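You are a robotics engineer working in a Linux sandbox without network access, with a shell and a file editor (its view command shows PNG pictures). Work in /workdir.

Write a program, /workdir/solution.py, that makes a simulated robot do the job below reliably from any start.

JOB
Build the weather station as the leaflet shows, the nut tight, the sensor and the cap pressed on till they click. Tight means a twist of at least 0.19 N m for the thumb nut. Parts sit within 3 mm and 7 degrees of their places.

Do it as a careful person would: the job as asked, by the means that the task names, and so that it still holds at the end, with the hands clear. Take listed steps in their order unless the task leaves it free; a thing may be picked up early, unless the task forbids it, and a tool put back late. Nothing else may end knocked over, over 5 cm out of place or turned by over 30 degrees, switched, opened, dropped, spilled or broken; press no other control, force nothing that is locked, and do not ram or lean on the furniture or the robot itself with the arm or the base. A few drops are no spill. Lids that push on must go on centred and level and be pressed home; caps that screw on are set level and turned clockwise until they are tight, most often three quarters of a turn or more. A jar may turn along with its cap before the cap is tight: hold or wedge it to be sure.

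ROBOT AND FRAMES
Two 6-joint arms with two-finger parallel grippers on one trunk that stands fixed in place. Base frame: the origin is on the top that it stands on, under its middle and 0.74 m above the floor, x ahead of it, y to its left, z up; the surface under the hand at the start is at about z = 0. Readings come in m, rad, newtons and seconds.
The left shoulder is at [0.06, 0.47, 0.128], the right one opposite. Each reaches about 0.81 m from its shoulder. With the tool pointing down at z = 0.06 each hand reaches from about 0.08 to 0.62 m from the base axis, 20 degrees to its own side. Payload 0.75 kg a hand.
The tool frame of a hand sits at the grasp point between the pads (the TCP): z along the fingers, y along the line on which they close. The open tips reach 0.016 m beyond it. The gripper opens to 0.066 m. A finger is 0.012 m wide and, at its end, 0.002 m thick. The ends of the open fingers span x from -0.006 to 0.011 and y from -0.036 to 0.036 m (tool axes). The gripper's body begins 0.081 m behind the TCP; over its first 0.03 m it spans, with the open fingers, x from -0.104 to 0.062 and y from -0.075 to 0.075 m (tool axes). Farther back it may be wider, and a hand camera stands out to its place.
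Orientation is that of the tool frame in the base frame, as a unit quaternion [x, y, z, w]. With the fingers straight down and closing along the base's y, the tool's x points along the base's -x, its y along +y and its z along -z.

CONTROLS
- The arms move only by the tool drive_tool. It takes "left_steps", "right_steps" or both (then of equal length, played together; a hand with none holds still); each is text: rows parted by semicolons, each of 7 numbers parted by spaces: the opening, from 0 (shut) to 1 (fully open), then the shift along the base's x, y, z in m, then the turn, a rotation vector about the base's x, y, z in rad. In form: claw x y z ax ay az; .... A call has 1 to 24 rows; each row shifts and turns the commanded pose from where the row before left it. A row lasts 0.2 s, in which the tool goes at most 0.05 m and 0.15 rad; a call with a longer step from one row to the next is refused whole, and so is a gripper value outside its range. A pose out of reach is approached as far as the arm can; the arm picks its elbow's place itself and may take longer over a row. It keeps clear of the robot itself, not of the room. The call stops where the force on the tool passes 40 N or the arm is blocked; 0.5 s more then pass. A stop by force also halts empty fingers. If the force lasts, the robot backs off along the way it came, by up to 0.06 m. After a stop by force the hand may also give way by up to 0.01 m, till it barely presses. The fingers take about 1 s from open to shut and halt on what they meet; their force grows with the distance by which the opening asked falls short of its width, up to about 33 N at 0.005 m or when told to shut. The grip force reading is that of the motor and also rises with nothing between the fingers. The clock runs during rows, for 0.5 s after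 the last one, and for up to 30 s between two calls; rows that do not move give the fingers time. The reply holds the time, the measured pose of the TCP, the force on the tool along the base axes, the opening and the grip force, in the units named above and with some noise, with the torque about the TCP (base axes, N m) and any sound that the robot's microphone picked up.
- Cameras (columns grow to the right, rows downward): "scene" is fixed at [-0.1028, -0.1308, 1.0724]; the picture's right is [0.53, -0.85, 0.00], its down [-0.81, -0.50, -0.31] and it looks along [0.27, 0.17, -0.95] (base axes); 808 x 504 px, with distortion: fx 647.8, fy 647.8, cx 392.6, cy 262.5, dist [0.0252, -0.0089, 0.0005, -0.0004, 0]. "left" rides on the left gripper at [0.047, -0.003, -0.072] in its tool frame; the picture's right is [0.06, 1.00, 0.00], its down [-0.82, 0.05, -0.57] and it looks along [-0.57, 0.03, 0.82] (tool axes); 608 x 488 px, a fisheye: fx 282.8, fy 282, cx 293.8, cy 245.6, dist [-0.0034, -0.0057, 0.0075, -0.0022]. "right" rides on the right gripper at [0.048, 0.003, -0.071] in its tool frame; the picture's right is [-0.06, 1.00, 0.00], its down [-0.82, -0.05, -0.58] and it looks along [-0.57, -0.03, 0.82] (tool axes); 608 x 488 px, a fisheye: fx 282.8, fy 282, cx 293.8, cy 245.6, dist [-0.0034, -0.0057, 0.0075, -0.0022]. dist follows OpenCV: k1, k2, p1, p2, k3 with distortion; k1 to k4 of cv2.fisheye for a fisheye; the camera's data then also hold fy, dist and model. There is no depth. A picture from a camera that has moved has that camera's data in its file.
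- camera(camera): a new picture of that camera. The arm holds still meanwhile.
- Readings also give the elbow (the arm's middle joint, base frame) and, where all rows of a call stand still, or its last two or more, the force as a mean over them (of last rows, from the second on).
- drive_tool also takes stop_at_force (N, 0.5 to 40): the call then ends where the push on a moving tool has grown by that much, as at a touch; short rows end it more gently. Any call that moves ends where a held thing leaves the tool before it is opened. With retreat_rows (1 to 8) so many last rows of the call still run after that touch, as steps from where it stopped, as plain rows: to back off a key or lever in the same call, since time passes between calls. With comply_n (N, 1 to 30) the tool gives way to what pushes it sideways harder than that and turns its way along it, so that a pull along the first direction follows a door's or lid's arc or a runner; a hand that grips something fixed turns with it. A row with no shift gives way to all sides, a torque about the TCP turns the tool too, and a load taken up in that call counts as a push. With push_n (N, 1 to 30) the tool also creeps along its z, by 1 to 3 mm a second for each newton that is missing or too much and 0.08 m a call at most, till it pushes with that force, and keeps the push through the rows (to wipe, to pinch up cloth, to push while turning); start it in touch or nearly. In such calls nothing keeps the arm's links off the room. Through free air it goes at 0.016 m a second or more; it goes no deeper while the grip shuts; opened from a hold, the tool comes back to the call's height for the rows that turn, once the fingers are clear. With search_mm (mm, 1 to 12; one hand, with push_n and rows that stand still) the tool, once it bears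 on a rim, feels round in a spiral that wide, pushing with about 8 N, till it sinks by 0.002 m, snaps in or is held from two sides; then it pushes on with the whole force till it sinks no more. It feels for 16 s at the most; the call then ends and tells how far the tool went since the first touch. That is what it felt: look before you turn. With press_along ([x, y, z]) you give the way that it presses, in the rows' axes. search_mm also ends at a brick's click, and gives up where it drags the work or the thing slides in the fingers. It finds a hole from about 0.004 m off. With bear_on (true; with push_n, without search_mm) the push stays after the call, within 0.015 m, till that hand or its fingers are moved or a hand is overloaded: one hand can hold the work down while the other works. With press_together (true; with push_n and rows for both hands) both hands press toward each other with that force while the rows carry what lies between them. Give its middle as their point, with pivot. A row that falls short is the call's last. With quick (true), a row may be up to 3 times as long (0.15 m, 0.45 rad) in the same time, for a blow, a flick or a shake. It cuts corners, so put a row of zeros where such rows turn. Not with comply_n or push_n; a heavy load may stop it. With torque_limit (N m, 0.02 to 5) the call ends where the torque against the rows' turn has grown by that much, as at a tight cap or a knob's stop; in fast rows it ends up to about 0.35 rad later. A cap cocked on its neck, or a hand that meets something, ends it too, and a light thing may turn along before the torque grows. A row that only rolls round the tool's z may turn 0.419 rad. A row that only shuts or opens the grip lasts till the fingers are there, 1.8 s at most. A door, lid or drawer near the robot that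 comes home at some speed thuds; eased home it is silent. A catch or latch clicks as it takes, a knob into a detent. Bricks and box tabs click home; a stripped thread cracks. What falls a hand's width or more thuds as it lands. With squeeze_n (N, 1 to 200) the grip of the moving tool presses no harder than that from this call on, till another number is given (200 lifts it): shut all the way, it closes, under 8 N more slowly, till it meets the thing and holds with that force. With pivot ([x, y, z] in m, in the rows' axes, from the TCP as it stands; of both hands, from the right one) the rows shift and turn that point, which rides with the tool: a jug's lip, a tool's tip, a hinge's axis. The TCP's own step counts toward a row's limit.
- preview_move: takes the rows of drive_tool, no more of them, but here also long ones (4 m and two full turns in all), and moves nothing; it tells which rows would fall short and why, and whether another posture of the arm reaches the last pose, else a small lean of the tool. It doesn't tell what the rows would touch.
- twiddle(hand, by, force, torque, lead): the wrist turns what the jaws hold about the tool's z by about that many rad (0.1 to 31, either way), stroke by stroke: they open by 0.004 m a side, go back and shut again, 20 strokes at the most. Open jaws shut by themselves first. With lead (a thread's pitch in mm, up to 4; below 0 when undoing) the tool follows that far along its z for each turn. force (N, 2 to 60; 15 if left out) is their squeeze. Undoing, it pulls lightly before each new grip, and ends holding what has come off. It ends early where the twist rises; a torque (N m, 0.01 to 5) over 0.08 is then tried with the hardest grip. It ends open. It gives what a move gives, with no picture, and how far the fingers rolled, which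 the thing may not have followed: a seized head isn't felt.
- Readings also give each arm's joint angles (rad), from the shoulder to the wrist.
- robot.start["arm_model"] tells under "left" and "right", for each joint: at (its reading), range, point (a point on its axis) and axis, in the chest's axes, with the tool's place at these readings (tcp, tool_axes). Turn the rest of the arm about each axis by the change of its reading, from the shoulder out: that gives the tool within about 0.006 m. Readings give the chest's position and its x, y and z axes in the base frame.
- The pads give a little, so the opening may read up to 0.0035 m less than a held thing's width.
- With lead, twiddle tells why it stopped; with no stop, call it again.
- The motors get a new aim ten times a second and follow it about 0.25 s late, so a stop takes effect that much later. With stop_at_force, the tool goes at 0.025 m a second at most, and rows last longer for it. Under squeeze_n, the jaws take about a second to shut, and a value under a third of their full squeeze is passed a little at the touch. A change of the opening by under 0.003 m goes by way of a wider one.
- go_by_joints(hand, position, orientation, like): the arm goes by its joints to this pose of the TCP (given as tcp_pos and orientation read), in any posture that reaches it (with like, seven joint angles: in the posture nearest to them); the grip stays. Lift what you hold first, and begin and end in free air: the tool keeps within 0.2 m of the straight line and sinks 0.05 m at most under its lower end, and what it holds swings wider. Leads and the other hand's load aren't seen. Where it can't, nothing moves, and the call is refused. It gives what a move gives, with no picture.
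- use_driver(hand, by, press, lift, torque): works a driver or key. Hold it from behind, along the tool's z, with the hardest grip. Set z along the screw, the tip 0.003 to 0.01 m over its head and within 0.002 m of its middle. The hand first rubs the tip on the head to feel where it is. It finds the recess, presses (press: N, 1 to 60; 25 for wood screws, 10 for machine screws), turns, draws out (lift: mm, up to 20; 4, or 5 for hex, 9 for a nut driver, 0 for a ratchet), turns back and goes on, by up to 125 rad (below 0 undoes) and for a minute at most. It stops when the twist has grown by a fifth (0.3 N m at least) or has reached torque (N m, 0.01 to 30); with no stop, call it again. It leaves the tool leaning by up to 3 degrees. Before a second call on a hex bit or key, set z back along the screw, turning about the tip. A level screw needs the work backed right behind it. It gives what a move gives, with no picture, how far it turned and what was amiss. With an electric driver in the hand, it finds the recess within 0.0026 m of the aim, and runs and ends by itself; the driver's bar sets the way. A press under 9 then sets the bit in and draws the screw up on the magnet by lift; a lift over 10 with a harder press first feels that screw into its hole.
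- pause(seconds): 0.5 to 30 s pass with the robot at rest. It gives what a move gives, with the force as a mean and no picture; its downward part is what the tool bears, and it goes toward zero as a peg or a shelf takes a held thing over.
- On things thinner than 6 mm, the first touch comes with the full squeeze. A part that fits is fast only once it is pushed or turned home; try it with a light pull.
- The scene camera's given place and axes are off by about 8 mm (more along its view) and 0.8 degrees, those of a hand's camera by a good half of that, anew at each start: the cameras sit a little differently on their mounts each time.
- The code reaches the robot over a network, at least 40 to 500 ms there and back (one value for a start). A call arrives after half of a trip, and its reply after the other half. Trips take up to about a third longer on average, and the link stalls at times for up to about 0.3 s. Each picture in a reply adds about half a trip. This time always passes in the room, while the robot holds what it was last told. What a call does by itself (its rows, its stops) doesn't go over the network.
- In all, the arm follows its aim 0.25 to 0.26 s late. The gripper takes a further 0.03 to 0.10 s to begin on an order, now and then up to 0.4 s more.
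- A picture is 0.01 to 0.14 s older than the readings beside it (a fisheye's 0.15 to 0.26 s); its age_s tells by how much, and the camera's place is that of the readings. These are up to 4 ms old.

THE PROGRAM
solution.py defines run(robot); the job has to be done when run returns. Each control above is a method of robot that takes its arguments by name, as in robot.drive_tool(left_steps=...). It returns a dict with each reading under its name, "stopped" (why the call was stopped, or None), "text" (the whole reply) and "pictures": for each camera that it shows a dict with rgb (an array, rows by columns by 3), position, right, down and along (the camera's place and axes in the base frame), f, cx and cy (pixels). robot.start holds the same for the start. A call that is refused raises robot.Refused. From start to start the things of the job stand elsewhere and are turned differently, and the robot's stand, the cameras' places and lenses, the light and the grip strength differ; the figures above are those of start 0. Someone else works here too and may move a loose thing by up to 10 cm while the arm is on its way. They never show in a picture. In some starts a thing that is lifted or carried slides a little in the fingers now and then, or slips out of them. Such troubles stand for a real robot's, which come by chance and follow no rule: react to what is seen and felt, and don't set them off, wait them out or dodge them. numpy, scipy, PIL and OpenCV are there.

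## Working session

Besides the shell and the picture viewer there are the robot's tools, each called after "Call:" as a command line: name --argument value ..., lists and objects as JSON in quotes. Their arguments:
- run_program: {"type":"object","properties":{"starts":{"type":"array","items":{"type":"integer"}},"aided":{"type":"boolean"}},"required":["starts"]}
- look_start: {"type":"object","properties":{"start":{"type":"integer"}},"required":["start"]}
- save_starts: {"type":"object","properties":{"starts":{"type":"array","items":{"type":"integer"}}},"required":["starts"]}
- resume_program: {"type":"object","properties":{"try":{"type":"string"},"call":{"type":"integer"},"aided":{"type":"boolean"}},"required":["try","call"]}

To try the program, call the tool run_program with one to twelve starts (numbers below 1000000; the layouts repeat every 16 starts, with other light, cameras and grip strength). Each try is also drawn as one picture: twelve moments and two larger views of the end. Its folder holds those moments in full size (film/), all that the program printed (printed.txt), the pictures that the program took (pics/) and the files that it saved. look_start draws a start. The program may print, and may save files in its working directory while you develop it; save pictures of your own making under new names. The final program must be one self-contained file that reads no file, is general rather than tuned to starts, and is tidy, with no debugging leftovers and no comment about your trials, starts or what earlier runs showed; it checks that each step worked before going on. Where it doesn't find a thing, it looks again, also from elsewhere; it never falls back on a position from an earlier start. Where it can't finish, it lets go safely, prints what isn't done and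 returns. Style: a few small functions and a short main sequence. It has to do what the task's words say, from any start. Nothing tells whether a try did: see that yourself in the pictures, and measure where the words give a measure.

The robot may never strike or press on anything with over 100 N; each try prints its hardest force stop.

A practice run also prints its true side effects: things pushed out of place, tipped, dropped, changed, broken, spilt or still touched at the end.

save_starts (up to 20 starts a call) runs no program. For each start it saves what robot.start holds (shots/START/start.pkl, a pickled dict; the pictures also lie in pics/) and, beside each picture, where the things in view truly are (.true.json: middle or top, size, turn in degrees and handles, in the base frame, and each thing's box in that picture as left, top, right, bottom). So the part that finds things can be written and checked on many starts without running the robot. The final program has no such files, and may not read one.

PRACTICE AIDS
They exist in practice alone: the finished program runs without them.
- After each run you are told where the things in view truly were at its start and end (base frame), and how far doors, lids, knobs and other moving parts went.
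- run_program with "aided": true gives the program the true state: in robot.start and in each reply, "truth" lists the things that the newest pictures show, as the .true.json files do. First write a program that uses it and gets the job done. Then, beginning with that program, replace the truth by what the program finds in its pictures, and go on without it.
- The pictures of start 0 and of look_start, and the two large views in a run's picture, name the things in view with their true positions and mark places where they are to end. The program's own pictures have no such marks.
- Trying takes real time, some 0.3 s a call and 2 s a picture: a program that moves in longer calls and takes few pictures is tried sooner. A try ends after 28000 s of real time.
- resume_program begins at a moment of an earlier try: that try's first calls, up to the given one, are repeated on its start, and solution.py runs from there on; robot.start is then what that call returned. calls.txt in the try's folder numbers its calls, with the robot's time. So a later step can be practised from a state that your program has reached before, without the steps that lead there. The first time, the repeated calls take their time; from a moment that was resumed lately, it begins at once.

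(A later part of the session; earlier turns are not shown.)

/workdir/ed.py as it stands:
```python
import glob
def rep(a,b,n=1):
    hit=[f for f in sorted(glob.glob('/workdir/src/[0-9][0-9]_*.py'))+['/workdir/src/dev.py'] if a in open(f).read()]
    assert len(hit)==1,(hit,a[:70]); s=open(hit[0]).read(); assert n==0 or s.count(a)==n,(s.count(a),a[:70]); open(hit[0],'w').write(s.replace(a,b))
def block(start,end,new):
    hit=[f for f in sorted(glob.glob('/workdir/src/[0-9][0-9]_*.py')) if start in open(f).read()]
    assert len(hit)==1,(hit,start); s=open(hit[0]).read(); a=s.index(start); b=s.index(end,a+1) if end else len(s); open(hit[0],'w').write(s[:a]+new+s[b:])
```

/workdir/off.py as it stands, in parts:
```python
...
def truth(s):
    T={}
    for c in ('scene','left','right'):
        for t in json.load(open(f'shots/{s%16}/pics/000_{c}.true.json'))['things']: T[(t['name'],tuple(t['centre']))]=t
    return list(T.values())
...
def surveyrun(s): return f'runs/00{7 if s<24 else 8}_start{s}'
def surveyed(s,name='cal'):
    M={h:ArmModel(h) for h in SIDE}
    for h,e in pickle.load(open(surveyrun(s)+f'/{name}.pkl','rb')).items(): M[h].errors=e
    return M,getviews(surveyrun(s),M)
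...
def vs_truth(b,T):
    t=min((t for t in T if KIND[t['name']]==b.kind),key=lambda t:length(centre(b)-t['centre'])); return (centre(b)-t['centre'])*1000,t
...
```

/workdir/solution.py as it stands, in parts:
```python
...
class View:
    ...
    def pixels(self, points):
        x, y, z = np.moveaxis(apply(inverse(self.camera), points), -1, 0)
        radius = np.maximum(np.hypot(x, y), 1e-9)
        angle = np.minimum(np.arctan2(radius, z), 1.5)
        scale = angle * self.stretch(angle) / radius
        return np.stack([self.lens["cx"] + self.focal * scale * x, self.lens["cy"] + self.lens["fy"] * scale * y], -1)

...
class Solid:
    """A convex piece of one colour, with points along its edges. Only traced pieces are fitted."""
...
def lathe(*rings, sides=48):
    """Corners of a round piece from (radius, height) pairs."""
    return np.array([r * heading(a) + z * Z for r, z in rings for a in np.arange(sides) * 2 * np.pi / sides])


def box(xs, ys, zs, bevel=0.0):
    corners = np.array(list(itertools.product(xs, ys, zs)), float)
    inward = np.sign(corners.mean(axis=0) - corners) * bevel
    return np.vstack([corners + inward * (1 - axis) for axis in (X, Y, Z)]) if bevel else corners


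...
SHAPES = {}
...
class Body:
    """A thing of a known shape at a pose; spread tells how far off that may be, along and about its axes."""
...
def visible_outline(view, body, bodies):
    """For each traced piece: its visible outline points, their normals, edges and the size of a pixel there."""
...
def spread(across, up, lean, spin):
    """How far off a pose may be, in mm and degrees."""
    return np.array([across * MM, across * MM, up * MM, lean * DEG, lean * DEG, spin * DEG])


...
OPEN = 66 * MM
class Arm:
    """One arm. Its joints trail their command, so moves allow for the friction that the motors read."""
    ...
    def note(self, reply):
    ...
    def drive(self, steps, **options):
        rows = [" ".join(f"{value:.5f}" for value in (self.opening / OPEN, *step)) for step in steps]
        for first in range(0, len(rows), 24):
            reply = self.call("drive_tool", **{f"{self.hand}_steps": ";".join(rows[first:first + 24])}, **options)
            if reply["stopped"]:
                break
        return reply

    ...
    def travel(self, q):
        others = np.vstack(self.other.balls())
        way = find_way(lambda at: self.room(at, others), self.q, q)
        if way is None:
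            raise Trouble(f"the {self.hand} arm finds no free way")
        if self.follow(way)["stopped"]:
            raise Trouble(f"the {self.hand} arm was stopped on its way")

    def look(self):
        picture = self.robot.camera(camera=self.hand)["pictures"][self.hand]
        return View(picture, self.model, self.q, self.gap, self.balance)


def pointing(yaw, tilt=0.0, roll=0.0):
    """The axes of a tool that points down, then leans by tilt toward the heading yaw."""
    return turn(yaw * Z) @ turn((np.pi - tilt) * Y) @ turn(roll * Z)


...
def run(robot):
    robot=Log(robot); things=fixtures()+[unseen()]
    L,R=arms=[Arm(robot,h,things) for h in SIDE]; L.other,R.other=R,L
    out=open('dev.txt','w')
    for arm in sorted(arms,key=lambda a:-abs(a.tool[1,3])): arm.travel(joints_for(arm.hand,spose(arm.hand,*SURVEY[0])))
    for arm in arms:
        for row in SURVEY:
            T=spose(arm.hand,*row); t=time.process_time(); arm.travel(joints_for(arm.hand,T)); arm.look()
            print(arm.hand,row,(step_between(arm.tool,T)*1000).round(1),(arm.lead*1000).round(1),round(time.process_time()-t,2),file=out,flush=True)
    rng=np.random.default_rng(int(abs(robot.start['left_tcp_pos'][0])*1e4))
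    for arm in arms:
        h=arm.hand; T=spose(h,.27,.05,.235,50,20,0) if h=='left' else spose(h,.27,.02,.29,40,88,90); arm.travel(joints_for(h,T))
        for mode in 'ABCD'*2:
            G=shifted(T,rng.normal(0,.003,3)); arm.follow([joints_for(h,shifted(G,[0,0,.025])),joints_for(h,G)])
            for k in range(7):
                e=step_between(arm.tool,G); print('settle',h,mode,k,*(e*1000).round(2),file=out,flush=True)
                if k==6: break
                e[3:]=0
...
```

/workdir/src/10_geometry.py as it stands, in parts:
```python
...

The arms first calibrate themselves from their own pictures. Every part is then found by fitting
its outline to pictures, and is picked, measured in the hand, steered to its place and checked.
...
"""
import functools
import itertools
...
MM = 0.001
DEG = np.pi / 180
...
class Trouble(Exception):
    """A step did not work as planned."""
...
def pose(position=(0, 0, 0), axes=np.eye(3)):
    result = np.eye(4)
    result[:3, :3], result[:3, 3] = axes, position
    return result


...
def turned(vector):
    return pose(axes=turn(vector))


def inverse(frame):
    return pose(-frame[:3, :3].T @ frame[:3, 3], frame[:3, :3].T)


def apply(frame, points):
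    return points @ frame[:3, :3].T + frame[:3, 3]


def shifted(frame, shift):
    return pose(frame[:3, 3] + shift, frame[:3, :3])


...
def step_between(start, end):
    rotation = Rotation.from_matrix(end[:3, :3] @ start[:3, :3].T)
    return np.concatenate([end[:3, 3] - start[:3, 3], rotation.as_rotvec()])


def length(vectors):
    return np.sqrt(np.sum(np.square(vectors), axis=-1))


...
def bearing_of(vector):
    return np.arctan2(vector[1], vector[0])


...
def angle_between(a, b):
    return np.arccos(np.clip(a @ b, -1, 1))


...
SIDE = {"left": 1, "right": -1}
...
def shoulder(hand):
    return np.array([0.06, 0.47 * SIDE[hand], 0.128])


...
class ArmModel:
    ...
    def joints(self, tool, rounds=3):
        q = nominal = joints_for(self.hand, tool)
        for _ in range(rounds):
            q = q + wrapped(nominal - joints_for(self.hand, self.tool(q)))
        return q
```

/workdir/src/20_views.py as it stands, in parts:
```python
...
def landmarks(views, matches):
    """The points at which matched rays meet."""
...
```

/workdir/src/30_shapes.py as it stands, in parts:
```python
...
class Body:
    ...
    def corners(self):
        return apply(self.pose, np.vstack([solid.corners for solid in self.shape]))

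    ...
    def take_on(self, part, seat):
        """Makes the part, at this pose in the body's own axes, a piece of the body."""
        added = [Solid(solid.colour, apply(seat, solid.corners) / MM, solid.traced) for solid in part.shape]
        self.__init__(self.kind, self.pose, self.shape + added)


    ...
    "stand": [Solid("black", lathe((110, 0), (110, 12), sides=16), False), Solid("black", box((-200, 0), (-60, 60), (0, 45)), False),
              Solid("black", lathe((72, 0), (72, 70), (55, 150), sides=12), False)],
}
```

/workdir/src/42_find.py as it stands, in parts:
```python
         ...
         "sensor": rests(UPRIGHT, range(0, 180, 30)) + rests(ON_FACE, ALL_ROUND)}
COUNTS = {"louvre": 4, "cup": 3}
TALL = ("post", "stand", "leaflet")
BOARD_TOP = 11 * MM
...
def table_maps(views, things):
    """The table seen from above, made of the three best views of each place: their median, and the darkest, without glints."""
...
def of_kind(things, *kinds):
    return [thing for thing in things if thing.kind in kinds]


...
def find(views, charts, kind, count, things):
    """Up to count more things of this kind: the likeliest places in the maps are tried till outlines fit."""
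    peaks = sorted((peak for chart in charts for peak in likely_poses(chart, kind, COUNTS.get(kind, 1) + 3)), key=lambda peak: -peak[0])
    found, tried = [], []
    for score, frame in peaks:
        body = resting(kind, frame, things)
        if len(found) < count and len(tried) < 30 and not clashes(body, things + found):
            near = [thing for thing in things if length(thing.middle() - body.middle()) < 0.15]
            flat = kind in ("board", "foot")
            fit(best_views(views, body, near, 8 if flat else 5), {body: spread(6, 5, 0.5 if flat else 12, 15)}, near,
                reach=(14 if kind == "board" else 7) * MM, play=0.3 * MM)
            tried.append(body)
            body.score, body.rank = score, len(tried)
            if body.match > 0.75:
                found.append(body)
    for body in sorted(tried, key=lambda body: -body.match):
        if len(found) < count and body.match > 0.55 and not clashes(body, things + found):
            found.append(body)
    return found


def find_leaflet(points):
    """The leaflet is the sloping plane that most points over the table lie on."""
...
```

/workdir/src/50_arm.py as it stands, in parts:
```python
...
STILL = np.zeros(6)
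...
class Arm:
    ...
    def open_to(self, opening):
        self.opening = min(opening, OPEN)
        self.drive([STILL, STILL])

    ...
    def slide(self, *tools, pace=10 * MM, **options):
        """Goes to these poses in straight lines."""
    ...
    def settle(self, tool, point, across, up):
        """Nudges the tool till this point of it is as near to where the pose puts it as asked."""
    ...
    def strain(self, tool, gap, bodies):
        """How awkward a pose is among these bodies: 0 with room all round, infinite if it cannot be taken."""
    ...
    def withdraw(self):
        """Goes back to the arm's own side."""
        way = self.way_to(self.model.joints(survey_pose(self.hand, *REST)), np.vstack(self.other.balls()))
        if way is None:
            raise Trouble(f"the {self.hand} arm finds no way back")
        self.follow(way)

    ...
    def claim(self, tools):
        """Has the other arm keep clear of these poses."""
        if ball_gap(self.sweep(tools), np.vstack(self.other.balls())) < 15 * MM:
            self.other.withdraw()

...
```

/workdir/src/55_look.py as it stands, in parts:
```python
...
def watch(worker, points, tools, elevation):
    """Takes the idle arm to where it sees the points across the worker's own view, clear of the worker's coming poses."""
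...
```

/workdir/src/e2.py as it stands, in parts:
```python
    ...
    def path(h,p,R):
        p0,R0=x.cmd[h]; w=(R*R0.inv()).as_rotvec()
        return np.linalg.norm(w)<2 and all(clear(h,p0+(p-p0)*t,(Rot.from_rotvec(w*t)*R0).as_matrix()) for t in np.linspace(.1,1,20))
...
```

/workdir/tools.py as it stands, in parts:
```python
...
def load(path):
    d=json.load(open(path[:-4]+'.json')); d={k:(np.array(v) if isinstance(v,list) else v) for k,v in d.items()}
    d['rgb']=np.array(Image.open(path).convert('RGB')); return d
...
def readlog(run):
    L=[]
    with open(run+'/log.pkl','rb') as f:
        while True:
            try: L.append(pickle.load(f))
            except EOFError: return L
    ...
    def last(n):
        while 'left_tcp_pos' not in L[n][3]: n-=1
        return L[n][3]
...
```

```bash
cd /workdir && python - <<'E'
from ed import *
rep('COUNTS = {"louvre": 4, "cup": 3}\n','PARTS = {"foot": 1, "louvre": 4, "roof": 1, "hub": 1, "cup": 3, "bearing": 1, "nut": 1, "cap": 1, "sensor": 1}\n')
rep('COUNTS.get','PARTS.get')
rep('''              Solid("black", lathe((72, 0), (72, 70), (55, 150), sides=12), False)],
''','''              Solid("black", lathe((72, 0), (72, 70), (55, 150), sides=12), False)],
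    "unseen": [Solid("table", box((80, 380), (-60, 180), (0, 172)), False), Solid("table", box((-150, 600), (-550, 550), (0, 35)), False),
               Solid("table", np.vstack([box((330, 700), (-330, 420), (0,)), box((465, 700), (-330, 420), (265,))]), False)],
''')
E
cat > src/60_grasp.py <<'E'


# ---------------------------------------------------------------- taking and carrying

PAD = np.array([3.4, 0, 11]) * MM
Plan = collections.namedtuple("Plan", "cost arm grip start goal")


def side_grips(low, tilts, yaw=0, pad=PAD):
    """Tool poses in a part's axes whose fingertips come down to this height, each with its cost, by tilt."""
    grips = []
    for tilt, cost in tilts.items():
        axes = pointing(yaw * DEG, tilt * DEG)
        height = low + 4.2 * np.cos(tilt * DEG) + 5 * abs(np.sin(tilt * DEG))
        grips.append((cost, pose(height * MM * Z - axes @ pad, axes)))
    return grips


def cup_grips():
    """Tool poses that pinch a cup's arm from above and below, from either side."""
    grips = []
    for side, slant, roll in itertools.product((90, -90), (-20, -10, 0, 10, 20), (90, -90)):
        axes = pointing((side + slant) * DEG, 90 * DEG, roll * DEG)
        grips.append(((slant / 20) ** 2 + 1.5 * (axes[0, 0] > 0), pose(16.5 * MM * X - axes @ (PAD - 1.5 * MM * Z), axes)))
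    return grips


def spins(stride):
    return [turned(angle * DEG * Z) for angle in range(0, 360, stride)]


GRIPS = {"sensor": side_grips(8, {40: 0, 50: 0.1, 60: 0.4}, 90) + side_grips(7, {50: 1, 60: 1}, 90, PAD + 3 * MM * Z),
         "louvre": side_grips(1.2, {35: 0, 20: 0.3, 0: 0.8}),
         "roof": side_grips(1.2, {35: 0.1, 20: 0, 0: 0.5}),
         "nut": side_grips(5.5, {0: 0}, pad=PAD * [0.1, 0, 1]),
         "bearing": side_grips(1.2, {30: 0.5, 15: 0, 0: 0.2}),
         "hub": side_grips(7, {35: 0.2, 20: 0, 0: 0.3}),
         "cap": side_grips(10, {50: 1, 35: 0.3, 15: 0, 0: 0.2, 90: 2}),
         "foot": side_grips(150, {0: 0, 20: 0.1, 40: 0.3, 60: 0.6}),
         "cup": cup_grips()}
WIDTH = {"sensor": 14, "louvre": 56, "roof": 56, "nut": 25.4, "bearing": 21.6, "hub": 52, "cap": 13.4, "foot": 5.8, "cup": 4.2}
ALIKE = collections.defaultdict(lambda: spins(15), sensor=spins(180), cup=spins(360))


def gap_for(kind):
    return min(WIDTH[kind] * MM + 14 * MM, OPEN)


def backed(tool, distance):
    return shifted(tool, -distance * tool[:3, 2])


def raised(frame, height):
    return shifted(frame, height * Z)


def without(things, *bodies):
    return [thing for thing in things if thing not in bodies]


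def plan_move(arms, part, goals, rise):
    """The least awkward way to take the part and bring it down by rise onto one of the goals, or None."""
    bodies, gap, best = without(arms[0].things, part), gap_for(part.kind), Plan(np.inf, *[None] * 4)

    def easiest(arm, frames, grip, height):
        strains = [arm.strain(frame @ grip, gap, bodies) for frame in frames]
        strains = [s + arm.strain(raised(frame @ grip, height), gap, bodies) if s < best.cost else s for s, frame in zip(strains, frames)]
        return min(strains), frames[np.argmin(strains)]

    for (cost, grip), arm in itertools.product(sorted(GRIPS[part.kind], key=lambda entry: entry[0]), arms):
        taking, start = easiest(arm, [part.pose @ spin for spin in ALIKE[part.kind]], grip, 50 * MM)
        if cost + taking < best.cost:
            putting, goal = easiest(arm, goals, grip, rise)
            best = min(best, Plan(cost + taking + putting, arm, grip, start, goal), key=lambda plan: plan.cost)
    return best if best.arm else None


def like(frame, model, kind):
    """The frame, spun about its z to face as the model does if a thing of this kind is round."""
    if len(ALIKE[kind]) < 3:
        return frame
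    return frame @ turned(bearing_of(frame[:3, :3].T @ model[:3, 0]) * Z)


def take(part, plan):
    """Looks at the part from close by, grips it and lifts it."""
    arm, spin = plan.arm, inverse(part.pose) @ plan.start
    arm.opening = gap_for(part.kind)
    arm.claim([plan.start @ plan.grip, raised(plan.start @ plan.grip, 50 * MM)])
    arm.travel(backed(plan.start @ plan.grip, 50 * MM))
    fit([arm.look()], {part: spread(3, 0.7, 2, 6)}, without(arm.things, part), reach=6 * MM)
    if part.match < 0.4:
        arm.things.remove(part)
        raise Trouble(f"the {part.kind} is no longer where it was")
    tool = part.pose @ spin @ plan.grip
    arm.slide(backed(tool, 25 * MM))
    arm.slide(backed(tool, 3 * MM))
    arm.settle(tool, PAD, MM, 0.7 * MM)
    arm.open_to(0)
    say("gap", arm.gap / MM, WIDTH[part.kind])  #dev
    if not -5 < arm.gap / MM - WIDTH[part.kind] < 2:
        raise Trouble(f"the fingers missed the {part.kind}")
    arm.held, arm.grip = part, inverse(arm.tool) @ part.pose
    arm.grip[:3, 3] -= apply(arm.grip @ spin @ plan.grip, PAD)[1] * Y
    arm.slide(raised(arm.tool, 50 * MM))


def let_go(arm):
    """Opens the fingers and draws the hand back."""
    part, arm.held = arm.held, None
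    arm.open_to(gap_for(part.kind))
    arm.slide(backed(arm.tool, 45 * MM))


def measure(arm, base):
    """Fits the held part and what it goes onto in the pictures of both hands."""
    part, views = arm.held, [arm.other.look(), arm.look()]
    others = without(arm.things, part, base)
    fit(views, {part: spread(2, 2, 5, 5), base: spread(3, 1, 0.6, 4)}, others, reach=5 * MM)
    arm.grip = inverse(arm.tool) @ part.pose
    if min(part.match, base.match) < 0.4:
        raise Trouble(f"the {part.kind} or the {base.kind} is not where it should be")


def tool_for(arm, goal):
    """The tool's pose that puts the held part at the goal."""
    return like(goal, arm.held.pose, arm.held.kind) @ inverse(arm.grip)
E
cat > src/70_build.py <<'E'


# ---------------------------------------------------------------- building

MAST_TOP = 172 * MM
SLOT = pose(np.array([0, -18.9, 19.5]) * MM)


def loose(arms, kind):
    parts = of_kind(arms[0].things, kind)
    if not parts:
        raise Trouble(f"no {kind} is in view")
    return parts


def bring(arms, kind, base, seats, rise, nose=np.zeros(3), elevation=20 * DEG):
    """Takes a part of this kind and holds it, measured and lined up, by rise over one of these seats on the base."""
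    goals = [base.pose @ seat @ spin for seat in seats for spin in ALIKE[kind]]
    plans = [(plan, part) for part in loose(arms, kind) if (plan := plan_move(arms, part, goals, rise + 15 * MM))]
    if not plans:
        raise Trouble(f"no hand can bring the {kind} to its place")
    plan, part = min(plans, key=lambda entry: entry[0].cost)
    arm, seat = plan.arm, inverse(base.pose) @ plan.goal
    say("plan", kind, arm.hand, plan.cost, np.arccos(-plan.grip[2, 2]) / DEG, arm.model.joints(plan.start @ plan.grip), arm.model.joints(plan.goal @ plan.grip))  #dev
    take(part, plan)
    tools = [raised(plan.goal @ plan.grip, height) for height in (rise + 15 * MM, rise / 2, 0)]
    arm.travel(tools[0])
    mouth = apply(raised(plan.goal, rise), nose)
    watch(arm, np.array([mouth - 2 * MM * Z, mouth + 12 * MM * Z]), tools + [backed(tools[-1], 45 * MM)], elevation)
    measure(arm, base)
    arm.slide(tool_for(arm, base.pose @ raised(seat, rise + 3 * MM)))
    measure(arm, base)
    arm.settle(tool_for(arm, base.pose @ raised(seat, rise)), apply(arm.grip, nose), 0.5 * MM, 1.5 * MM)
    return arm, seat


def check_seated(arm, part, base, seat):
    """Makes sure in both hands' pictures that the part sits in its seat; it then belongs to the base."""
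    part.pose = like(base.pose @ seat, part.pose, part.kind)
    fit([arm.other.look(), arm.look()], {part: spread(2, 4, 5, 5), base: spread(3, 1, 0.6, 4)}, without(arm.things, part, base), reach=6 * MM)
    miss = inverse(base.pose @ seat) @ part.pose
    say("seated", part.kind, miss[:3, 3] / MM, angle_between(miss[:3, 2], Z) / DEG)  #dev
    if part.match < 0.4 or length(miss[:3, 3]) > 4 * MM:
        raise Trouble(f"the {part.kind} does not sit in its place")
    base.take_on(part, seat)
    arm.things.remove(part)


def mount_sensor(arms, foot):
    arm, seat = bring(arms, "sensor", foot, [SLOT], 8.5 * MM, elevation=35 * DEG)
    part = arm.held
    measure(arm, foot)
    arm.drive([STILL] * 4, push_n=18, search_mm=3, press_along=[0, 0, -1])
    measure(arm, foot)
    let_go(arm)
    check_seated(arm, part, foot, seat)


def thread_on(arms, foot, kind, height):
    arm, seat = bring(arms, kind, foot, [pose(height * Z)], MAST_TOP + 4 * MM - height)
    for stop in np.linspace(MAST_TOP - 6 * MM - height, 0, int((MAST_TOP - height) / (14 * MM)) + 1):
        goal = tool_for(arm, foot.pose @ raised(seat, stop))
        arm.slide(goal, pace=5 * MM)
        lag = apply(inverse(foot.pose @ raised(seat, stop)), arm.held.pose[:3, 3])
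        say("lower", (height + stop) / MM, lag / MM, arm.force)  #dev
        if lag[2] > 7 * MM:
            break
    return arm, seat


def stack(arms, foot, kind, height):
    arm, seat = thread_on(arms, foot, kind, height)
    part = arm.held
    measure(arm, foot)
    let_go(arm)
    check_seated(arm, part, foot, seat)
E
sed -i 's/^import functools/import collections\nimport functools/' src/10_geometry.py
cat > src/dev.py <<'E'


import pickle, time, os, sys, traceback, json
from PIL import Image
np.set_printoptions(precision=2,suppress=True,linewidth=200)
class Log:
    me=None
    def __init__(s,robot,n=0):
        s._r=robot; s.start=robot.start; s.Refused=robot.Refused; s.n=n; s.t=0; s.f=open('log.pkl','wb'); s.out=open('dev.txt','w'); s._put('start',{},robot.start); Log.me=s; os.makedirs('fits',exist_ok=True)
    def _put(s,name,kw,r):
        d={k:v for k,v in r.items() if k!='pictures'}; d['pics']=list(r.get('pictures',())); s.t=r.get('time_s',s.t)
        pickle.dump((s.n,name,kw,d),s.f); s.f.flush()
        extra=[l for l in r.get('text','').split('\n') if l and not l.startswith(('left_','right_','chest','time_s'))]
        if name not in('camera','start') and extra: say('TEXT',name,{k:v for k,v in kw.items() if 'steps' not in k},' / '.join(extra)[:600])
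    def __getattr__(s,name):
        def call(**kw):
            r=getattr(s._r,name)(**kw); s.n+=1; s._put(name,kw,r); return r
        return call
def say(*a):
    if Log.me: print(Log.me.n,*['%.2f'%v if isinstance(v,float) else v for v in a],file=Log.me.out,flush=True)
def _draw(v,bodies,others,out=300):
    O=[[v.pixels(o[1]) for o in visible_outline(v,b,list(bodies)+list(others))] for b in bodies]
    P=v.pixels(bodies[0].corners()); c=(P.max(0)+P.min(0))/2; half=min(250,max(40,(P.max(0)-P.min(0)).max()/2*1.3+15)); k=out/2/half
    im=cv2.warpAffine(v.rgb,np.array([[-k,0,out/2+k*c[0]],[0,-k,out/2+k*c[1]]]),(out,out),flags=cv2.INTER_CUBIC); im=(255*(im/255.)**.8).astype(np.uint8)
    for o,col in zip(O,[(255,0,255),(0,255,255),(255,255,0)]*3):
        for p in (c-np.vstack(o+[np.zeros((0,2))]))*k+out/2: cv2.circle(im,tuple(int(round(a)) for a in p),1 if k>2.5 else 0,col,-1)
    cv2.putText(im,f"{v.n} {v.model.hand[0]} "+' '.join('%s %d'%(b.kind[:3],b.match*100) for b in bodies),(3,14),0,.45,(255,255,0)); return im
_fit=fit
def fit(views,spreads,others=(),**kw):
    before=[b.pose for b in spreads]; _fit(views,spreads,others,**kw); who=sys._getframe(1).f_code.co_name
    if Log.me and views and who not in('find','refit_tries'):
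        B=list(spreads); rel=inverse(B[-1].pose)@B[0].pose
        say('fit',who,*[f'{b.kind} {b.match:.2f}/{b.seen:.0f} d{(step_between(p,b.pose)*[1e3,1e3,1e3,57.3,57.3,57.3]).round(1)}' for b,p in zip(B,before)],*(['rel',(rel[:3,3]*1e3).round(1),(rel[:2,2]/DEG).round(1),round(bearing_of(rel[:,0])/DEG)] if len(B)>1 else []))
        Image.fromarray(np.hstack([_draw(v,B,others) for v in views[-2:]])).save(f'fits/{Log.me.n:04d}.jpg',quality=88)
        with open('fits.pkl','ab') as f: pickle.dump((Log.me.n,who,[v.n for v in views],[(b.kind,p,b.pose) for b,p in zip(B,before)]),f)
def make_arms(robot):
    things=[Body('post',pose())]+[Body('stand',pose(shoulder(h)*[1,1,0])) for h in SIDE]
    L,R=arms=[Arm(robot,h,things) for h in SIDE]; L.other,R.other=R,L; return arms
def save(arms,step):
    th=arms[0].things
    pickle.dump(dict(step=step,n=Log.me.n,errors=[a.model.errors for a in arms],opening=[a.opening for a in arms],held=[(th.index(a.held),a.grip) if a.held else None for a in arms],
        things=[(b.kind,b.pose,[(s.colour,s.corners,s.traced) for s in b.shape[len(SHAPES[b.kind]):]]) for b in th]),open(f'state_{step}.pkl','wb')); say('SAVE',step,'t=%.0f cpu=%.0f'%(Log.me.t,time.process_time()))
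def restore(robot):
    """the saved state whose call matches robot.start, if any"""
    if robot.start.get('time_s',0)<5: return make_arms(Log(robot)),None
    import glob
    for f in sorted(glob.glob('/workdir/runs/*/state_*.pkl'),reverse=True):
        if f.split('runs/')[1] in RESUME or RESUME=='any':
            S=pickle.load(open(f,'rb')); g=open(os.path.dirname(f)+'/log.pkl','rb'); last=None
            while True:
                l=pickle.load(g); last=l[3] if 'left_tcp_pos' in l[3] else last
                if l[0]>=S['n']: break
            if abs(l[3].get('time_s',last['time_s'])-robot.start['time_s'])<8: break
    else: raise SystemExit('no state')
    if 'left_tcp_pos' not in robot.start: robot.start=last
    arms=make_arms(Log(robot,S['n'])); say('resumed',f); th=arms[0].things
    th[:]=[Body(k,p,SHAPES[k]+[Solid(c,P/MM,t) for c,P,t in e]) for k,p,e in S['things']]
    for a,e,o,h in zip(arms,S['errors'],S['opening'],S['held']):
        a.model.errors=e; a.opening=o
        if h: a.held,a.grip=th[h[0]],h[1]
        a.note(robot.start)
    return arms,S['step']
E
cat > src/e6.py <<'E'
RESUME=[]
def run(robot):
    arms,step=restore(robot)
    if step is None: survey(arms); save(arms,0)
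    say(' '.join('%s %d'%(b.kind,b.match*100) for b in arms[0].things[4:]))
    foot=of_kind(arms[0].things,'foot')[0]
    steps=[(mount_sensor,)]+[(stack,'louvre',(47.5+16*k)*MM) for k in range(2)]
    for k,(f,*a) in enumerate(steps):
        try: f(arms,foot,*a); save(arms,k+1)
        except Trouble as e:
            say('TROUBLE',e); print(k,e)
            for arm in arms:
                if arm.held: let_go(arm)
            if k: break
E
cat > build.sh <<'E'
#!/bin/bash
cd /workdir
if [ "$1" = final ]; then cat src/[0-9][0-9]_*.py | grep -v '#dev$' > solution.py
else cat src/[0-9][0-9]_*.py src/dev.py src/$1.py > solution.py; fi
python -m pyflakes solution.py 2>/dev/null | grep -i undefined; python -m py_compile solution.py; wc -l solution.py
E
chmod +x build.sh; ./build.sh e6
cat > mock.py <<'E'
"""kinematic mock: perfect vision; runs the planner logic on the surveyed layouts"""
import sys,os,pickle,time,numpy as np,traceback
from scipy.spatial.transform import Rotation as Rot
G={}; exec(compile(open('/workdir/solution.py').read(),'solution.py','exec'),G)
class Fake:
    class Refused(Exception): pass
    def __init__(s): s.start=pickle.load(open('/workdir/shots/0/start.pkl','rb')); s.r=dict(s.start,stopped=None,text=''); s.rows=0
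    def drive_tool(s,**kw):
        for h in ('left','right'):
            rows=kw[h+'_steps'].split(';') if h+'_steps' in kw else []; assert len(rows)<=24; s.rows+=len(rows)
            for row in rows:
                v=np.array(row.split(),float); assert 0<=v[0]<=1 and np.linalg.norm(v[1:4])<=.05 and np.linalg.norm(v[4:])<=.15,row
                s.r[h+'_tcp_pos']=s.r[h+'_tcp_pos']+v[1:4]; s.r[h+'_orientation']=(Rot.from_rotvec(v[4:])*Rot.from_quat(s.r[h+'_orientation'])).as_quat(); s.r[h+'_finger_gap']=max(v[0]*.066,s.width)
        return dict(s.r,text='sound: a click' if 'push_n' in kw else '')
    def camera(s,camera): return {'pictures':s.start['pictures']}
    def __getattr__(s,n): return lambda **kw: dict(s.r)
def fit(views,spreads,*a,**k):
    for b in spreads: b.match=1; b.seen=300
take=G['take']
def take2(part,plan,*a,**k): R.width=G['WIDTH'][part.kind]*.001-.002; return take(part,plan,*a,**k)
def survey(arms):
    run=f'/workdir/runs/00{7 if S<24 else 8}_start{S}/'; E=pickle.load(open(run+'lev.pkl','rb'))
    for a in arms: a.model.errors=E[a.hand]; a.note(R.r)
    arms[0].things+=[G['Body'](k,p) for k,p in pickle.load(open(run+'things.pkl','rb'))]
    for a in arms[::-1]: a.withdraw()
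G.update(fit=fit,survey=survey,take=take2)
for S in map(int,sys.argv[1:]):
    os.makedirs(f'/tmp/sm/{S}',exist_ok=True); os.chdir(f'/tmp/sm/{S}'); R=Fake(); R.width=0; t=time.time(); print('--',S,end=' ')
    G['run'](R); print('calls',G['Log'].me.n,'rows',R.rows,'cpu %.0f'%(time.time()-t))
E
cat > a5.py <<'E'
exec(open('off.py').read()); cv2.setNumThreads(1)
for s in map(int,sys.argv[1:]):
    M,W=surveyed(s,'lev'); W=W[:30]; T=truth(s); t=time.time(); m=pickle.load(open(surveyrun(s)+'/m.pkl','rb'))
    things=[Body('post',pose())]+[Body('stand',pose(shoulder(h)*[1,1,0])) for h in SIDE]+[find_leaflet(landmarks(W,m))]; chart=table_maps(W,things); out=[]; t1=time.time()
    for kind in ['board',*PARTS]:
        n=PARTS.get(kind,1); F=find(W,chart,kind,n,things); things+=F
        if kind=='board': chart=table_maps(W,things)
        out.append(kind[:3]+' '+' '.join('%d'%(b.match*100)+('#%d'%b.rank if b.rank>n else '')+('' if (length(vs_truth(b,T)[0])<18) else '!!%d'%length(vs_truth(b,T)[0])) for i,b in enumerate(F))+' MISSING'*(len(F)<n))
    pickle.dump([(b.kind,b.pose) for b in things[3:]],open(surveyrun(s)+'/things.pkl','wb'))
    print(s,'%.0fs'%(time.time()-t),' '.join(out))
E
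export OMP_NUM_THREADS=1; (python a5.py 16 17 18 19 20 21 22 23 > o1 &  python a5.py 24 25 26 27 28 29 30 31 > o2; wait); cat o1 o2
```

```text
1305 solution.py
16 14s boa 96 foo 91 lou 81 91 89 81 roo 100 hub 99 cup 88 83 80#5 bea 89#2 nut 99 cap 100#2 sen 89
17 13s boa 89 foo 81 lou 98 89 98 95 roo 97 hub 99 cup 97 92 79 bea 90 nut 82 cap 95 sen 77
18 19s boa 96 foo 86 lou 95 86 84 91 roo 94 hub 99 cup 97 80 67#6 bea 84 nut 97 cap 100#9 sen 78
19 13s boa 91 foo 84 lou 84 77 86 78 roo 96 hub 99 cup 92 82 88 bea 88#3 nut 98 cap 100 sen 84
20 16s boa 93 foo 89 lou 90 88 89 75 roo 100 hub 99 cup 95 84 64#4 bea 91 nut 98 cap 98 sen 82
21 13s boa 90 foo 90 lou 88 86 80 77 roo 98 hub 99 cup 98 91 85 bea 91 nut 99 cap 97 sen 79
22 14s boa 87 foo 88 lou 90 96 92 78 roo 95 hub 99 cup 94 77 88#4 bea 88#3 nut 93 cap 100#6 sen 77
23 16s boa 90 foo 87 lou 82 85 67 66 roo 95 hub 97 cup 96 80 68#5 bea 95 nut 93 cap 97 sen 87
24 14s boa 94 foo 84 lou 93 95 93 94 roo 99 hub 99 cup 84 99 77 bea 88 nut 99 cap 97 sen 81
25 14s boa 92 foo 88 lou 91 91 94 84 roo 98 hub 99 cup 95 85 75 bea 87 nut 95 cap 100#13 sen 100
26 13s boa 94 foo 89 lou 90 95 95 89 roo 99 hub 99 cup 95 79 95 bea 90 nut 94 cap 96 sen 78
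27 13s boa 96 foo 84!!73 lou 96 86 85 85 roo 100 hub 99 cup 94 89 75 bea 84 nut 97 cap 87#9 sen 77
28 17s boa 88 foo 87 lou 95 96 90 86 roo 99 hub 85 cup 80 88 97#4 bea 65 nut 93 cap 76#19 sen 69#3
29 18s boa 90 foo 89 lou 79 85 78 67#5 roo 98 hub 95 cup 83 90 65#6 bea 93#4 nut 93#2 cap 97#4 sen 81
30 19s boa 90 foo 89 lou 89 86 82 66 roo 97 hub 99 cup 98 78 58#14 bea 92#4 nut 96 cap 100#9 sen 79
31 18s boa 90 foo 90 lou 92 89 95 93 roo 98 hub 99 cup 96 95 73#5 bea 74 nut 100 cap 100 sen 88
```

```bash
cd /workdir && export OMP_NUM_THREADS=1; (python mock.py 16 17 18 19 20 21 22 23 > o1 2>&1 &  python mock.py 24 25 26 27 28 29 30 31 > o2 2>&1; wait); cat o1 o2; grep -h "plan sensor" /tmp/sm/*/dev.txt; grep -h watch /tmp/sm/*/dev.txt | cut -d' ' -f3,4 | tr '\n' ' '
```

```text
-- 16 0 the right arm cannot follow a straight line there
calls 85 rows 456 cpu 2
-- 17 calls 113 rows 498 cpu 2
-- 18 0 the right arm cannot follow a straight line there
calls 86 rows 460 cpu 2
-- 19 calls 97 rows 370 cpu 2
-- 20 0 the right arm cannot follow a straight line there
calls 95 rows 461 cpu 2
-- 21 0 the left arm cannot follow a straight line there
calls 94 rows 391 cpu 2
-- 22 0 the right arm cannot follow a straight line there
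calls 99 rows 430 cpu 2
-- 23 0 no hand can bring the sensor to its place
calls 76 rows 369 cpu 2
-- 24 0 no hand can bring the sensor to its place
calls 70 rows 302 cpu 1
-- 25 0 no hand can bring the sensor to its place
calls 74 rows 325 cpu 1
-- 26 0 the right arm cannot follow a straight line there
calls 88 rows 438 cpu 2
-- 27 calls 105 rows 464 cpu 2
-- 28 0 the right arm cannot follow a straight line there
calls 95 rows 454 cpu 2
-- 29 0 the left arm cannot follow a straight line there
calls 99 rows 500 cpu 2
-- 30 0 no hand can bring the sensor to its place
calls 76 rows 325 cpu 2
-- 31 0 no hand can bring the sensor to its place
calls 72 rows 281 cpu 2
2 plan sensor right 1.16 40.00 [ 0.52  0.49  1.76 -0.54  1.38  2.49] [ 0.9   0.38  1.87  0.92  0.43 -1.3 ]
2 plan sensor right 0.79 40.00 [ 0.69  0.54  1.65  0.92  0.73 -1.73] [ 1.38  0.62  1.44 -0.77  1.    1.73]
2 plan sensor right 3.92 40.00 [ 0.83  0.56  1.61 -0.56  1.46  2.49] [ 1.11  0.31  2.    0.79  0.27 -1.11]
2 plan sensor left 0.19 50.00 [-0.77  0.43  2.   -1.28  0.98  2.31] [-1.07  0.81  1.17 -0.83  1.64  2.23]
2 plan sensor right 3.40 40.00 [ 1.17 -0.17  2.72 -1.9   0.28  2.29] [ 1.49  0.89  0.92 -0.63  1.61  1.99]
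2 plan sensor left 0.46 50.00 [-1.3   0.61  1.67  1.2   0.87 -2.08] [-1.53  0.34  2.05  0.99  1.08 -2.31]
2 plan sensor right 2.64 50.00 [ 1.05 -0.02  2.71 -2.2   0.55  2.66] [ 1.55  0.98  0.82 -0.79  1.56  1.83]
2 plan sensor right 0.30 50.00 [ 1.19  0.57  1.75 -1.44  0.64  2.08] [ 0.89  0.78  1.23  0.89  1.45 -2.02]
2 plan sensor right 0.53 50.00 [ 1.12  0.69  1.44  1.02  1.11 -1.79] [ 1.48  0.82  1.12 -0.85  1.3   1.86]
2 plan sensor right 1.04 40.00 [ 1.11  0.13  2.33 -1.34  0.47  1.97] [ 1.45  0.87  0.93 -0.67  1.25  1.58]
2 plan sensor left 0.71 40.00 [-1.45  0.85  1.06  0.62  1.6  -2.28] [-0.78  0.39  1.86 -0.7   1.22  2.1 ]
0.50 False 0.54 False 0.48 True 0.57 False 0.55 False 0.46 False 0.51 False 0.46 False 0.56 False 0.64 False 0.53 False 0.53 False 0.55 False 0.54 False 0.53 False 0.67 False 0.56 False 0.56 False 0.62 False 0.47 False 0.53 False 0.46 False 0.59 False 0.49 False 0.23 True 0.49 False 0.49 False 0.55 False 0.46 False 0.54 False 0.57 False 0.50 False 0.50 False 0.53 False 0.58 False 0.57 False 0.56 False 0.47 False 0.54 False 0.48 False 0.52 False 0.54 False 0.27 True 
```

```bash
cd /workdir && export OMP_NUM_THREADS=1; python - <<'E'
from ed import *
rep('"cost arm grip start goal"','"cost arm grip goal"')
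rep('Plan(np.inf, *[None] * 4)','Plan(np.inf, None, None, None)')
rep('''            best = min(best, Plan(cost + taking + putting, arm, grip, start, goal), key=lambda plan: plan.cost)''','''            spin = inverse(part.pose) @ start
            best = min(best, Plan(cost + taking + putting, arm, spin @ grip, goal @ inverse(spin)), key=lambda plan: plan.cost)''')
rep('''    arm, spin = plan.arm, inverse(part.pose) @ plan.start
''','''    arm, tool = plan.arm, part.pose @ plan.grip
''')
rep('''    arm.claim([plan.start @ plan.grip, raised(plan.start @ plan.grip, 50 * MM)])
    arm.travel(backed(plan.start @ plan.grip, 50 * MM))''','''    arm.claim([tool, raised(tool, 50 * MM)])
    arm.travel(backed(tool, 50 * MM))''')
rep('part.pose @ spin @ plan.grip','part.pose @ plan.grip')
rep('arm.grip @ spin @ plan.grip','arm.grip @ plan.grip')
rep('plan.start @ plan.grip','part.pose @ plan.grip')
E
./build.sh e6; (python mock.py 16 17 18 19 20 21 22 > o1 2>&1 &  python mock.py 26 27 28 29 > o2 2>&1; wait); cat o1 o2
```

```text
1306 solution.py
-- 16 calls 101 rows 476 cpu 2
-- 17 calls 113 rows 498 cpu 2
-- 18 calls 102 rows 476 cpu 2
-- 19 calls 97 rows 370 cpu 2
-- 20 calls 111 rows 479 cpu 2
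-- 21 calls 110 rows 408 cpu 2
-- 22 calls 113 rows 444 cpu 2
-- 26 calls 104 rows 457 cpu 2
-- 27 calls 105 rows 464 cpu 2
-- 28 calls 108 rows 466 cpu 2
-- 29 calls 115 rows 519 cpu 3
```

Call:
run_program --starts '[17,19,21,26]'

```text
start 17: the program ran to its end; ended at 291 s after 166 calls; force stops 0; side effects: none; picture: runs/009_start17/film.png
truly, at the start (base frame, m): mast foot middle [0.308, 0.021, 0.086], turned -87.0 degrees; louvre dish middle [0.07, 0.132, 0.008], turned -28.0 degrees; louvre dish middle [0.329, 0.132, 0.008], turned 164.0 degrees; louvre dish middle [0.364, 0.256, 0.008], turned -5.0 degrees; louvre dish middle [0.183, 0.271, 0.008], turned 106.0 degrees; roof dish middle [0.338, 0.394, 0.008], turned 155.0 degrees; ball bearing middle [0.264, -0.151, 0.021], turned -90.0 degrees; rotor hub middle [0.207, -0.259, 0.017], turned -142.0 degrees; wind cup middle [0.481, -0.195, 0.008], turned 58.0 degrees; wind cup middle [0.192, 0.035, 0.008], turned 29.0 degrees; wind cup middle [0.12, -0.097, 0.008], turned 102.0 degrees; humidity sensor middle [0.395, -0.05, 0.01], turned 14.0 degrees; thumb nut middle [0.173, -0.085, 0.007], turned 1.0 degrees; mast cap middle [0.226, 0.169, 0.012], turned -102.0 degrees; parts board middle [0.302, -0.196, 0.014], turned -90.0 degrees; leaflet middle [0.546, 0.119, 0.133], turned -85.0 degrees
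truly, at the end (base frame, m): mast foot middle [0.304, 0.02, 0.086], turned -87.0 degrees; louvre dish middle [0.304, 0.021, 0.052], turned 20.0 degrees; louvre dish middle [0.329, 0.132, 0.008], turned 164.0 degrees; louvre dish middle [0.364, 0.256, 0.008], turned -5.0 degrees; louvre dish middle [0.304, 0.021, 0.068], turned 17.0 degrees; roof dish middle [0.338, 0.394, 0.008], turned 155.0 degrees; ball bearing middle [0.264, -0.151, 0.021], turned -90.0 degrees; rotor hub middle [0.207, -0.259, 0.017], turned -142.0 degrees; wind cup middle [0.481, -0.195, 0.008], turned 58.0 degrees; wind cup middle [0.192, 0.035, 0.008], turned 29.0 degrees; wind cup middle [0.12, -0.097, 0.008], turned 102.0 degrees; humidity sensor middle [0.285, 0.019, 0.03], turned -89.0 degrees; thumb nut middle [0.173, -0.085, 0.007], turned 1.0 degrees; mast cap middle [0.226, 0.169, 0.012], turned -102.0 degrees; leaflet middle [0.546, 0.119, 0.133], turned -85.0 degrees; parts board middle [0.302, -0.196, 0.014], turned -90.0 degrees

start 19: the program ran to its end; ended at 210 s after 106 calls; force stops 0; side effects: none; picture: runs/009_start19/film.png
truly, at the start (base frame, m): mast foot middle [0.127, -0.011, 0.086], turned 92.0 degrees; louvre dish middle [0.263, 0.012, 0.008], turned -95.0 degrees; louvre dish middle [-0.003, 0.167, 0.008], turned -122.0 degrees; louvre dish middle [0.069, 0.285, 0.008], turned 107.0 degrees; louvre dish middle [0.171, 0.247, 0.008], turned 75.0 degrees; roof dish middle [0.278, 0.332, 0.008], turned -17.0 degrees; ball bearing middle [0.107, -0.2, 0.021], turned -90.0 degrees; rotor hub middle [0.151, -0.27, 0.022], turned -169.0 degrees; wind cup middle [-0.084, -0.245, 0.008], turned -152.0 degrees; wind cup middle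 [0.309, -0.292, 0.008], turned -83.0 degrees; wind cup middle [0.275, -0.212, 0.008], turned 17.0 degrees; humidity sensor middle [0.232, 0.065, 0.01], turned -35.0 degrees; thumb nut middle [0.238, -0.104, 0.007], turned 120.0 degrees; mast cap middle [0.301, -0.408, 0.012], turned 121.0 degrees; leaflet middle [0.432, 0.043, 0.133], turned -96.0 degrees; parts board middle [0.145, -0.245, 0.014], turned -90.0 degrees
truly, at the end (base frame, m): mast foot middle [0.128, -0.012, 0.086], turned 91.0 degrees; louvre dish middle [0.263, 0.012, 0.008], turned -95.0 degrees; louvre dish middle [0.127, -0.011, 0.052], turned -80.0 degrees; louvre dish middle [0.069, 0.285, 0.008], turned 107.0 degrees; louvre dish middle [0.171, 0.247, 0.008], turned 75.0 degrees; roof dish middle [0.278, 0.332, 0.008], turned -17.0 degrees; ball bearing middle [0.107, -0.2, 0.021], turned -90.0 degrees; rotor hub middle [0.151, -0.27, 0.022], turned -169.0 degrees; wind cup middle [-0.084, -0.245, 0.008], turned -152.0 degrees; wind cup middle [0.309, -0.292, 0.008], turned -83.0 degrees; wind cup middle [0.275, -0.212, 0.008], turned 17.0 degrees; humidity sensor middle [0.147, -0.011, 0.03], turned -87.0 degrees; thumb nut middle [0.238, -0.104, 0.007], turned 120.0 degrees; mast cap middle [0.301, -0.408, 0.012], turned 121.0 degrees; parts board middle [0.145, -0.245, 0.014], turned -90.0 degrees; leaflet middle [0.432, 0.043, 0.133], turned -96.0 degrees
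0 the sensor or the foot is not where it should be
1 the louvre or the foot is not where it should be

start 21: the program ran to its end; ended at 211 s after 95 calls; force stops 0; side effects: none; picture: runs/009_start21/film.png
truly, at the start (base frame, m): mast foot middle [0.256, 0.125, 0.086], turned -85.0 degrees; louvre dish middle [0.27, 0.306, 0.008], turned 115.0 degrees; louvre dish middle [0.406, 0.034, 0.008], turned 94.0 degrees; louvre dish middle [0.35, 0.465, 0.008], turned 24.0 degrees; louvre dish middle [0.393, 0.269, 0.008], turned -9.0 degrees; roof dish middle [0.233, 0.441, 0.008], turned -125.0 degrees; ball bearing middle [0.257, -0.1, 0.021], turned -90.0 degrees; rotor hub middle [0.397, -0.246, 0.011], turned -68.0 degrees; wind cup middle [0.408, -0.078, 0.008], turned -144.0 degrees; wind cup middle [0.088, 0.099, 0.008], turned 107.0 degrees; wind cup middle [0.414, -0.373, 0.008], turned 4.0 degrees; humidity sensor middle [0.35, 0.017, 0.01], turned 79.0 degrees; thumb nut middle [0.343, 0.089, 0.007], turned 119.0 degrees; mast cap middle [0.075, -0.151, 0.012], turned -20.0 degrees; leaflet middle [0.572, 0.13, 0.133], turned -85.0 degrees; parts board middle [0.295, -0.145, 0.014], turned -90.0 degrees
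truly, at the end (base frame, m): mast foot middle [0.256, 0.124, 0.086], turned -85.0 degrees; louvre dish middle [0.196, 0.248, 0.008], turned 110.0 degrees; louvre dish middle [0.406, 0.034, 0.008], turned 94.0 degrees; louvre dish middle [0.35, 0.465, 0.008], turned 24.0 degrees; louvre dish middle [0.393, 0.269, 0.008], turned -9.0 degrees; roof dish middle [0.233, 0.441, 0.008], turned -125.0 degrees; ball bearing middle [0.257, -0.1, 0.021], turned -90.0 degrees; rotor hub middle [0.397, -0.246, 0.011], turned -68.0 degrees; wind cup middle [0.408, -0.078, 0.008], turned -144.0 degrees; wind cup middle [0.088, 0.099, 0.008], turned 107.0 degrees; wind cup middle [0.414, -0.373, 0.008], turned 4.0 degrees; humidity sensor middle [0.236, 0.122, 0.029], turned 95.0 degrees; thumb nut middle [0.343, 0.089, 0.007], turned 119.0 degrees; mast cap middle [0.075, -0.151, 0.012], turned -20.0 degrees; parts board middle [0.295, -0.145, 0.014], turned -90.0 degrees; leaflet middle [0.572, 0.13, 0.133], turned -85.0 degrees
1 the louvre is no longer where it was

start 26: the program ran to its end; ended at 296 s after 156 calls; force stops 0; side effects: none; picture: runs/009_start26/film.png
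truly, at the start (base frame, m): mast foot middle [0.223, 0.023, 0.086], turned 63.0 degrees; louvre dish middle [0.231, 0.142, 0.008], turned -4.0 degrees; louvre dish middle [0.34, 0.161, 0.008], turned -133.0 degrees; louvre dish middle [0.204, 0.33, 0.008], turned -90.0 degrees; louvre dish middle [0.366, 0.365, 0.008], turned 9.0 degrees; roof dish middle [0.279, 0.341, 0.008], turned 80.0 degrees; ball bearing middle [0.257, -0.15, 0.021], turned -90.0 degrees; rotor hub middle [0.411, -0.213, 0.011], turned -150.0 degrees; wind cup middle [0.336, -0.385, 0.008], turned -166.0 degrees; wind cup middle [0.442, -0.029, 0.008], turned 100.0 degrees; wind cup middle [0.226, -0.326, 0.009], turned -50.0 degrees; humidity sensor middle [0.369, -0.004, 0.01], turned -72.0 degrees; thumb nut middle [0.174, -0.192, 0.007], turned 126.0 degrees; mast cap middle [0.107, -0.145, 0.012], turned 180.0 degrees; parts board middle [0.295, -0.195, 0.014], turned -90.0 degrees; leaflet middle [0.588, -0.081, 0.133], turned -89.0 degrees
truly, at the end (base frame, m): mast foot middle [0.224, 0.022, 0.086], turned 62.0 degrees; louvre dish middle [0.231, 0.142, 0.008], turned -4.0 degrees; louvre dish middle [0.34, 0.161, 0.008], turned -133.0 degrees; louvre dish middle [0.224, 0.022, 0.068], turned 70.0 degrees; louvre dish middle [0.224, 0.023, 0.052], turned -94.0 degrees; roof dish middle [0.279, 0.341, 0.008], turned 80.0 degrees; ball bearing middle [0.257, -0.15, 0.021], turned -90.0 degrees; rotor hub middle [0.411, -0.213, 0.011], turned -150.0 degrees; wind cup middle [0.336, -0.385, 0.008], turned -166.0 degrees; wind cup middle [0.442, -0.029, 0.008], turned 100.0 degrees; wind cup middle [0.226, -0.326, 0.009], turned -50.0 degrees; humidity sensor middle [0.24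, 0.014, 0.029], turned 64.0 degrees; thumb nut middle [0.174, -0.192, 0.007], turned 126.0 degrees; mast cap middle [0.107, -0.145, 0.012], turned 180.0 degrees; parts board middle [0.295, -0.195, 0.014], turned -90.0 degrees; leaflet middle [0.588, -0.081, 0.133], turned -89.0 degrees
```

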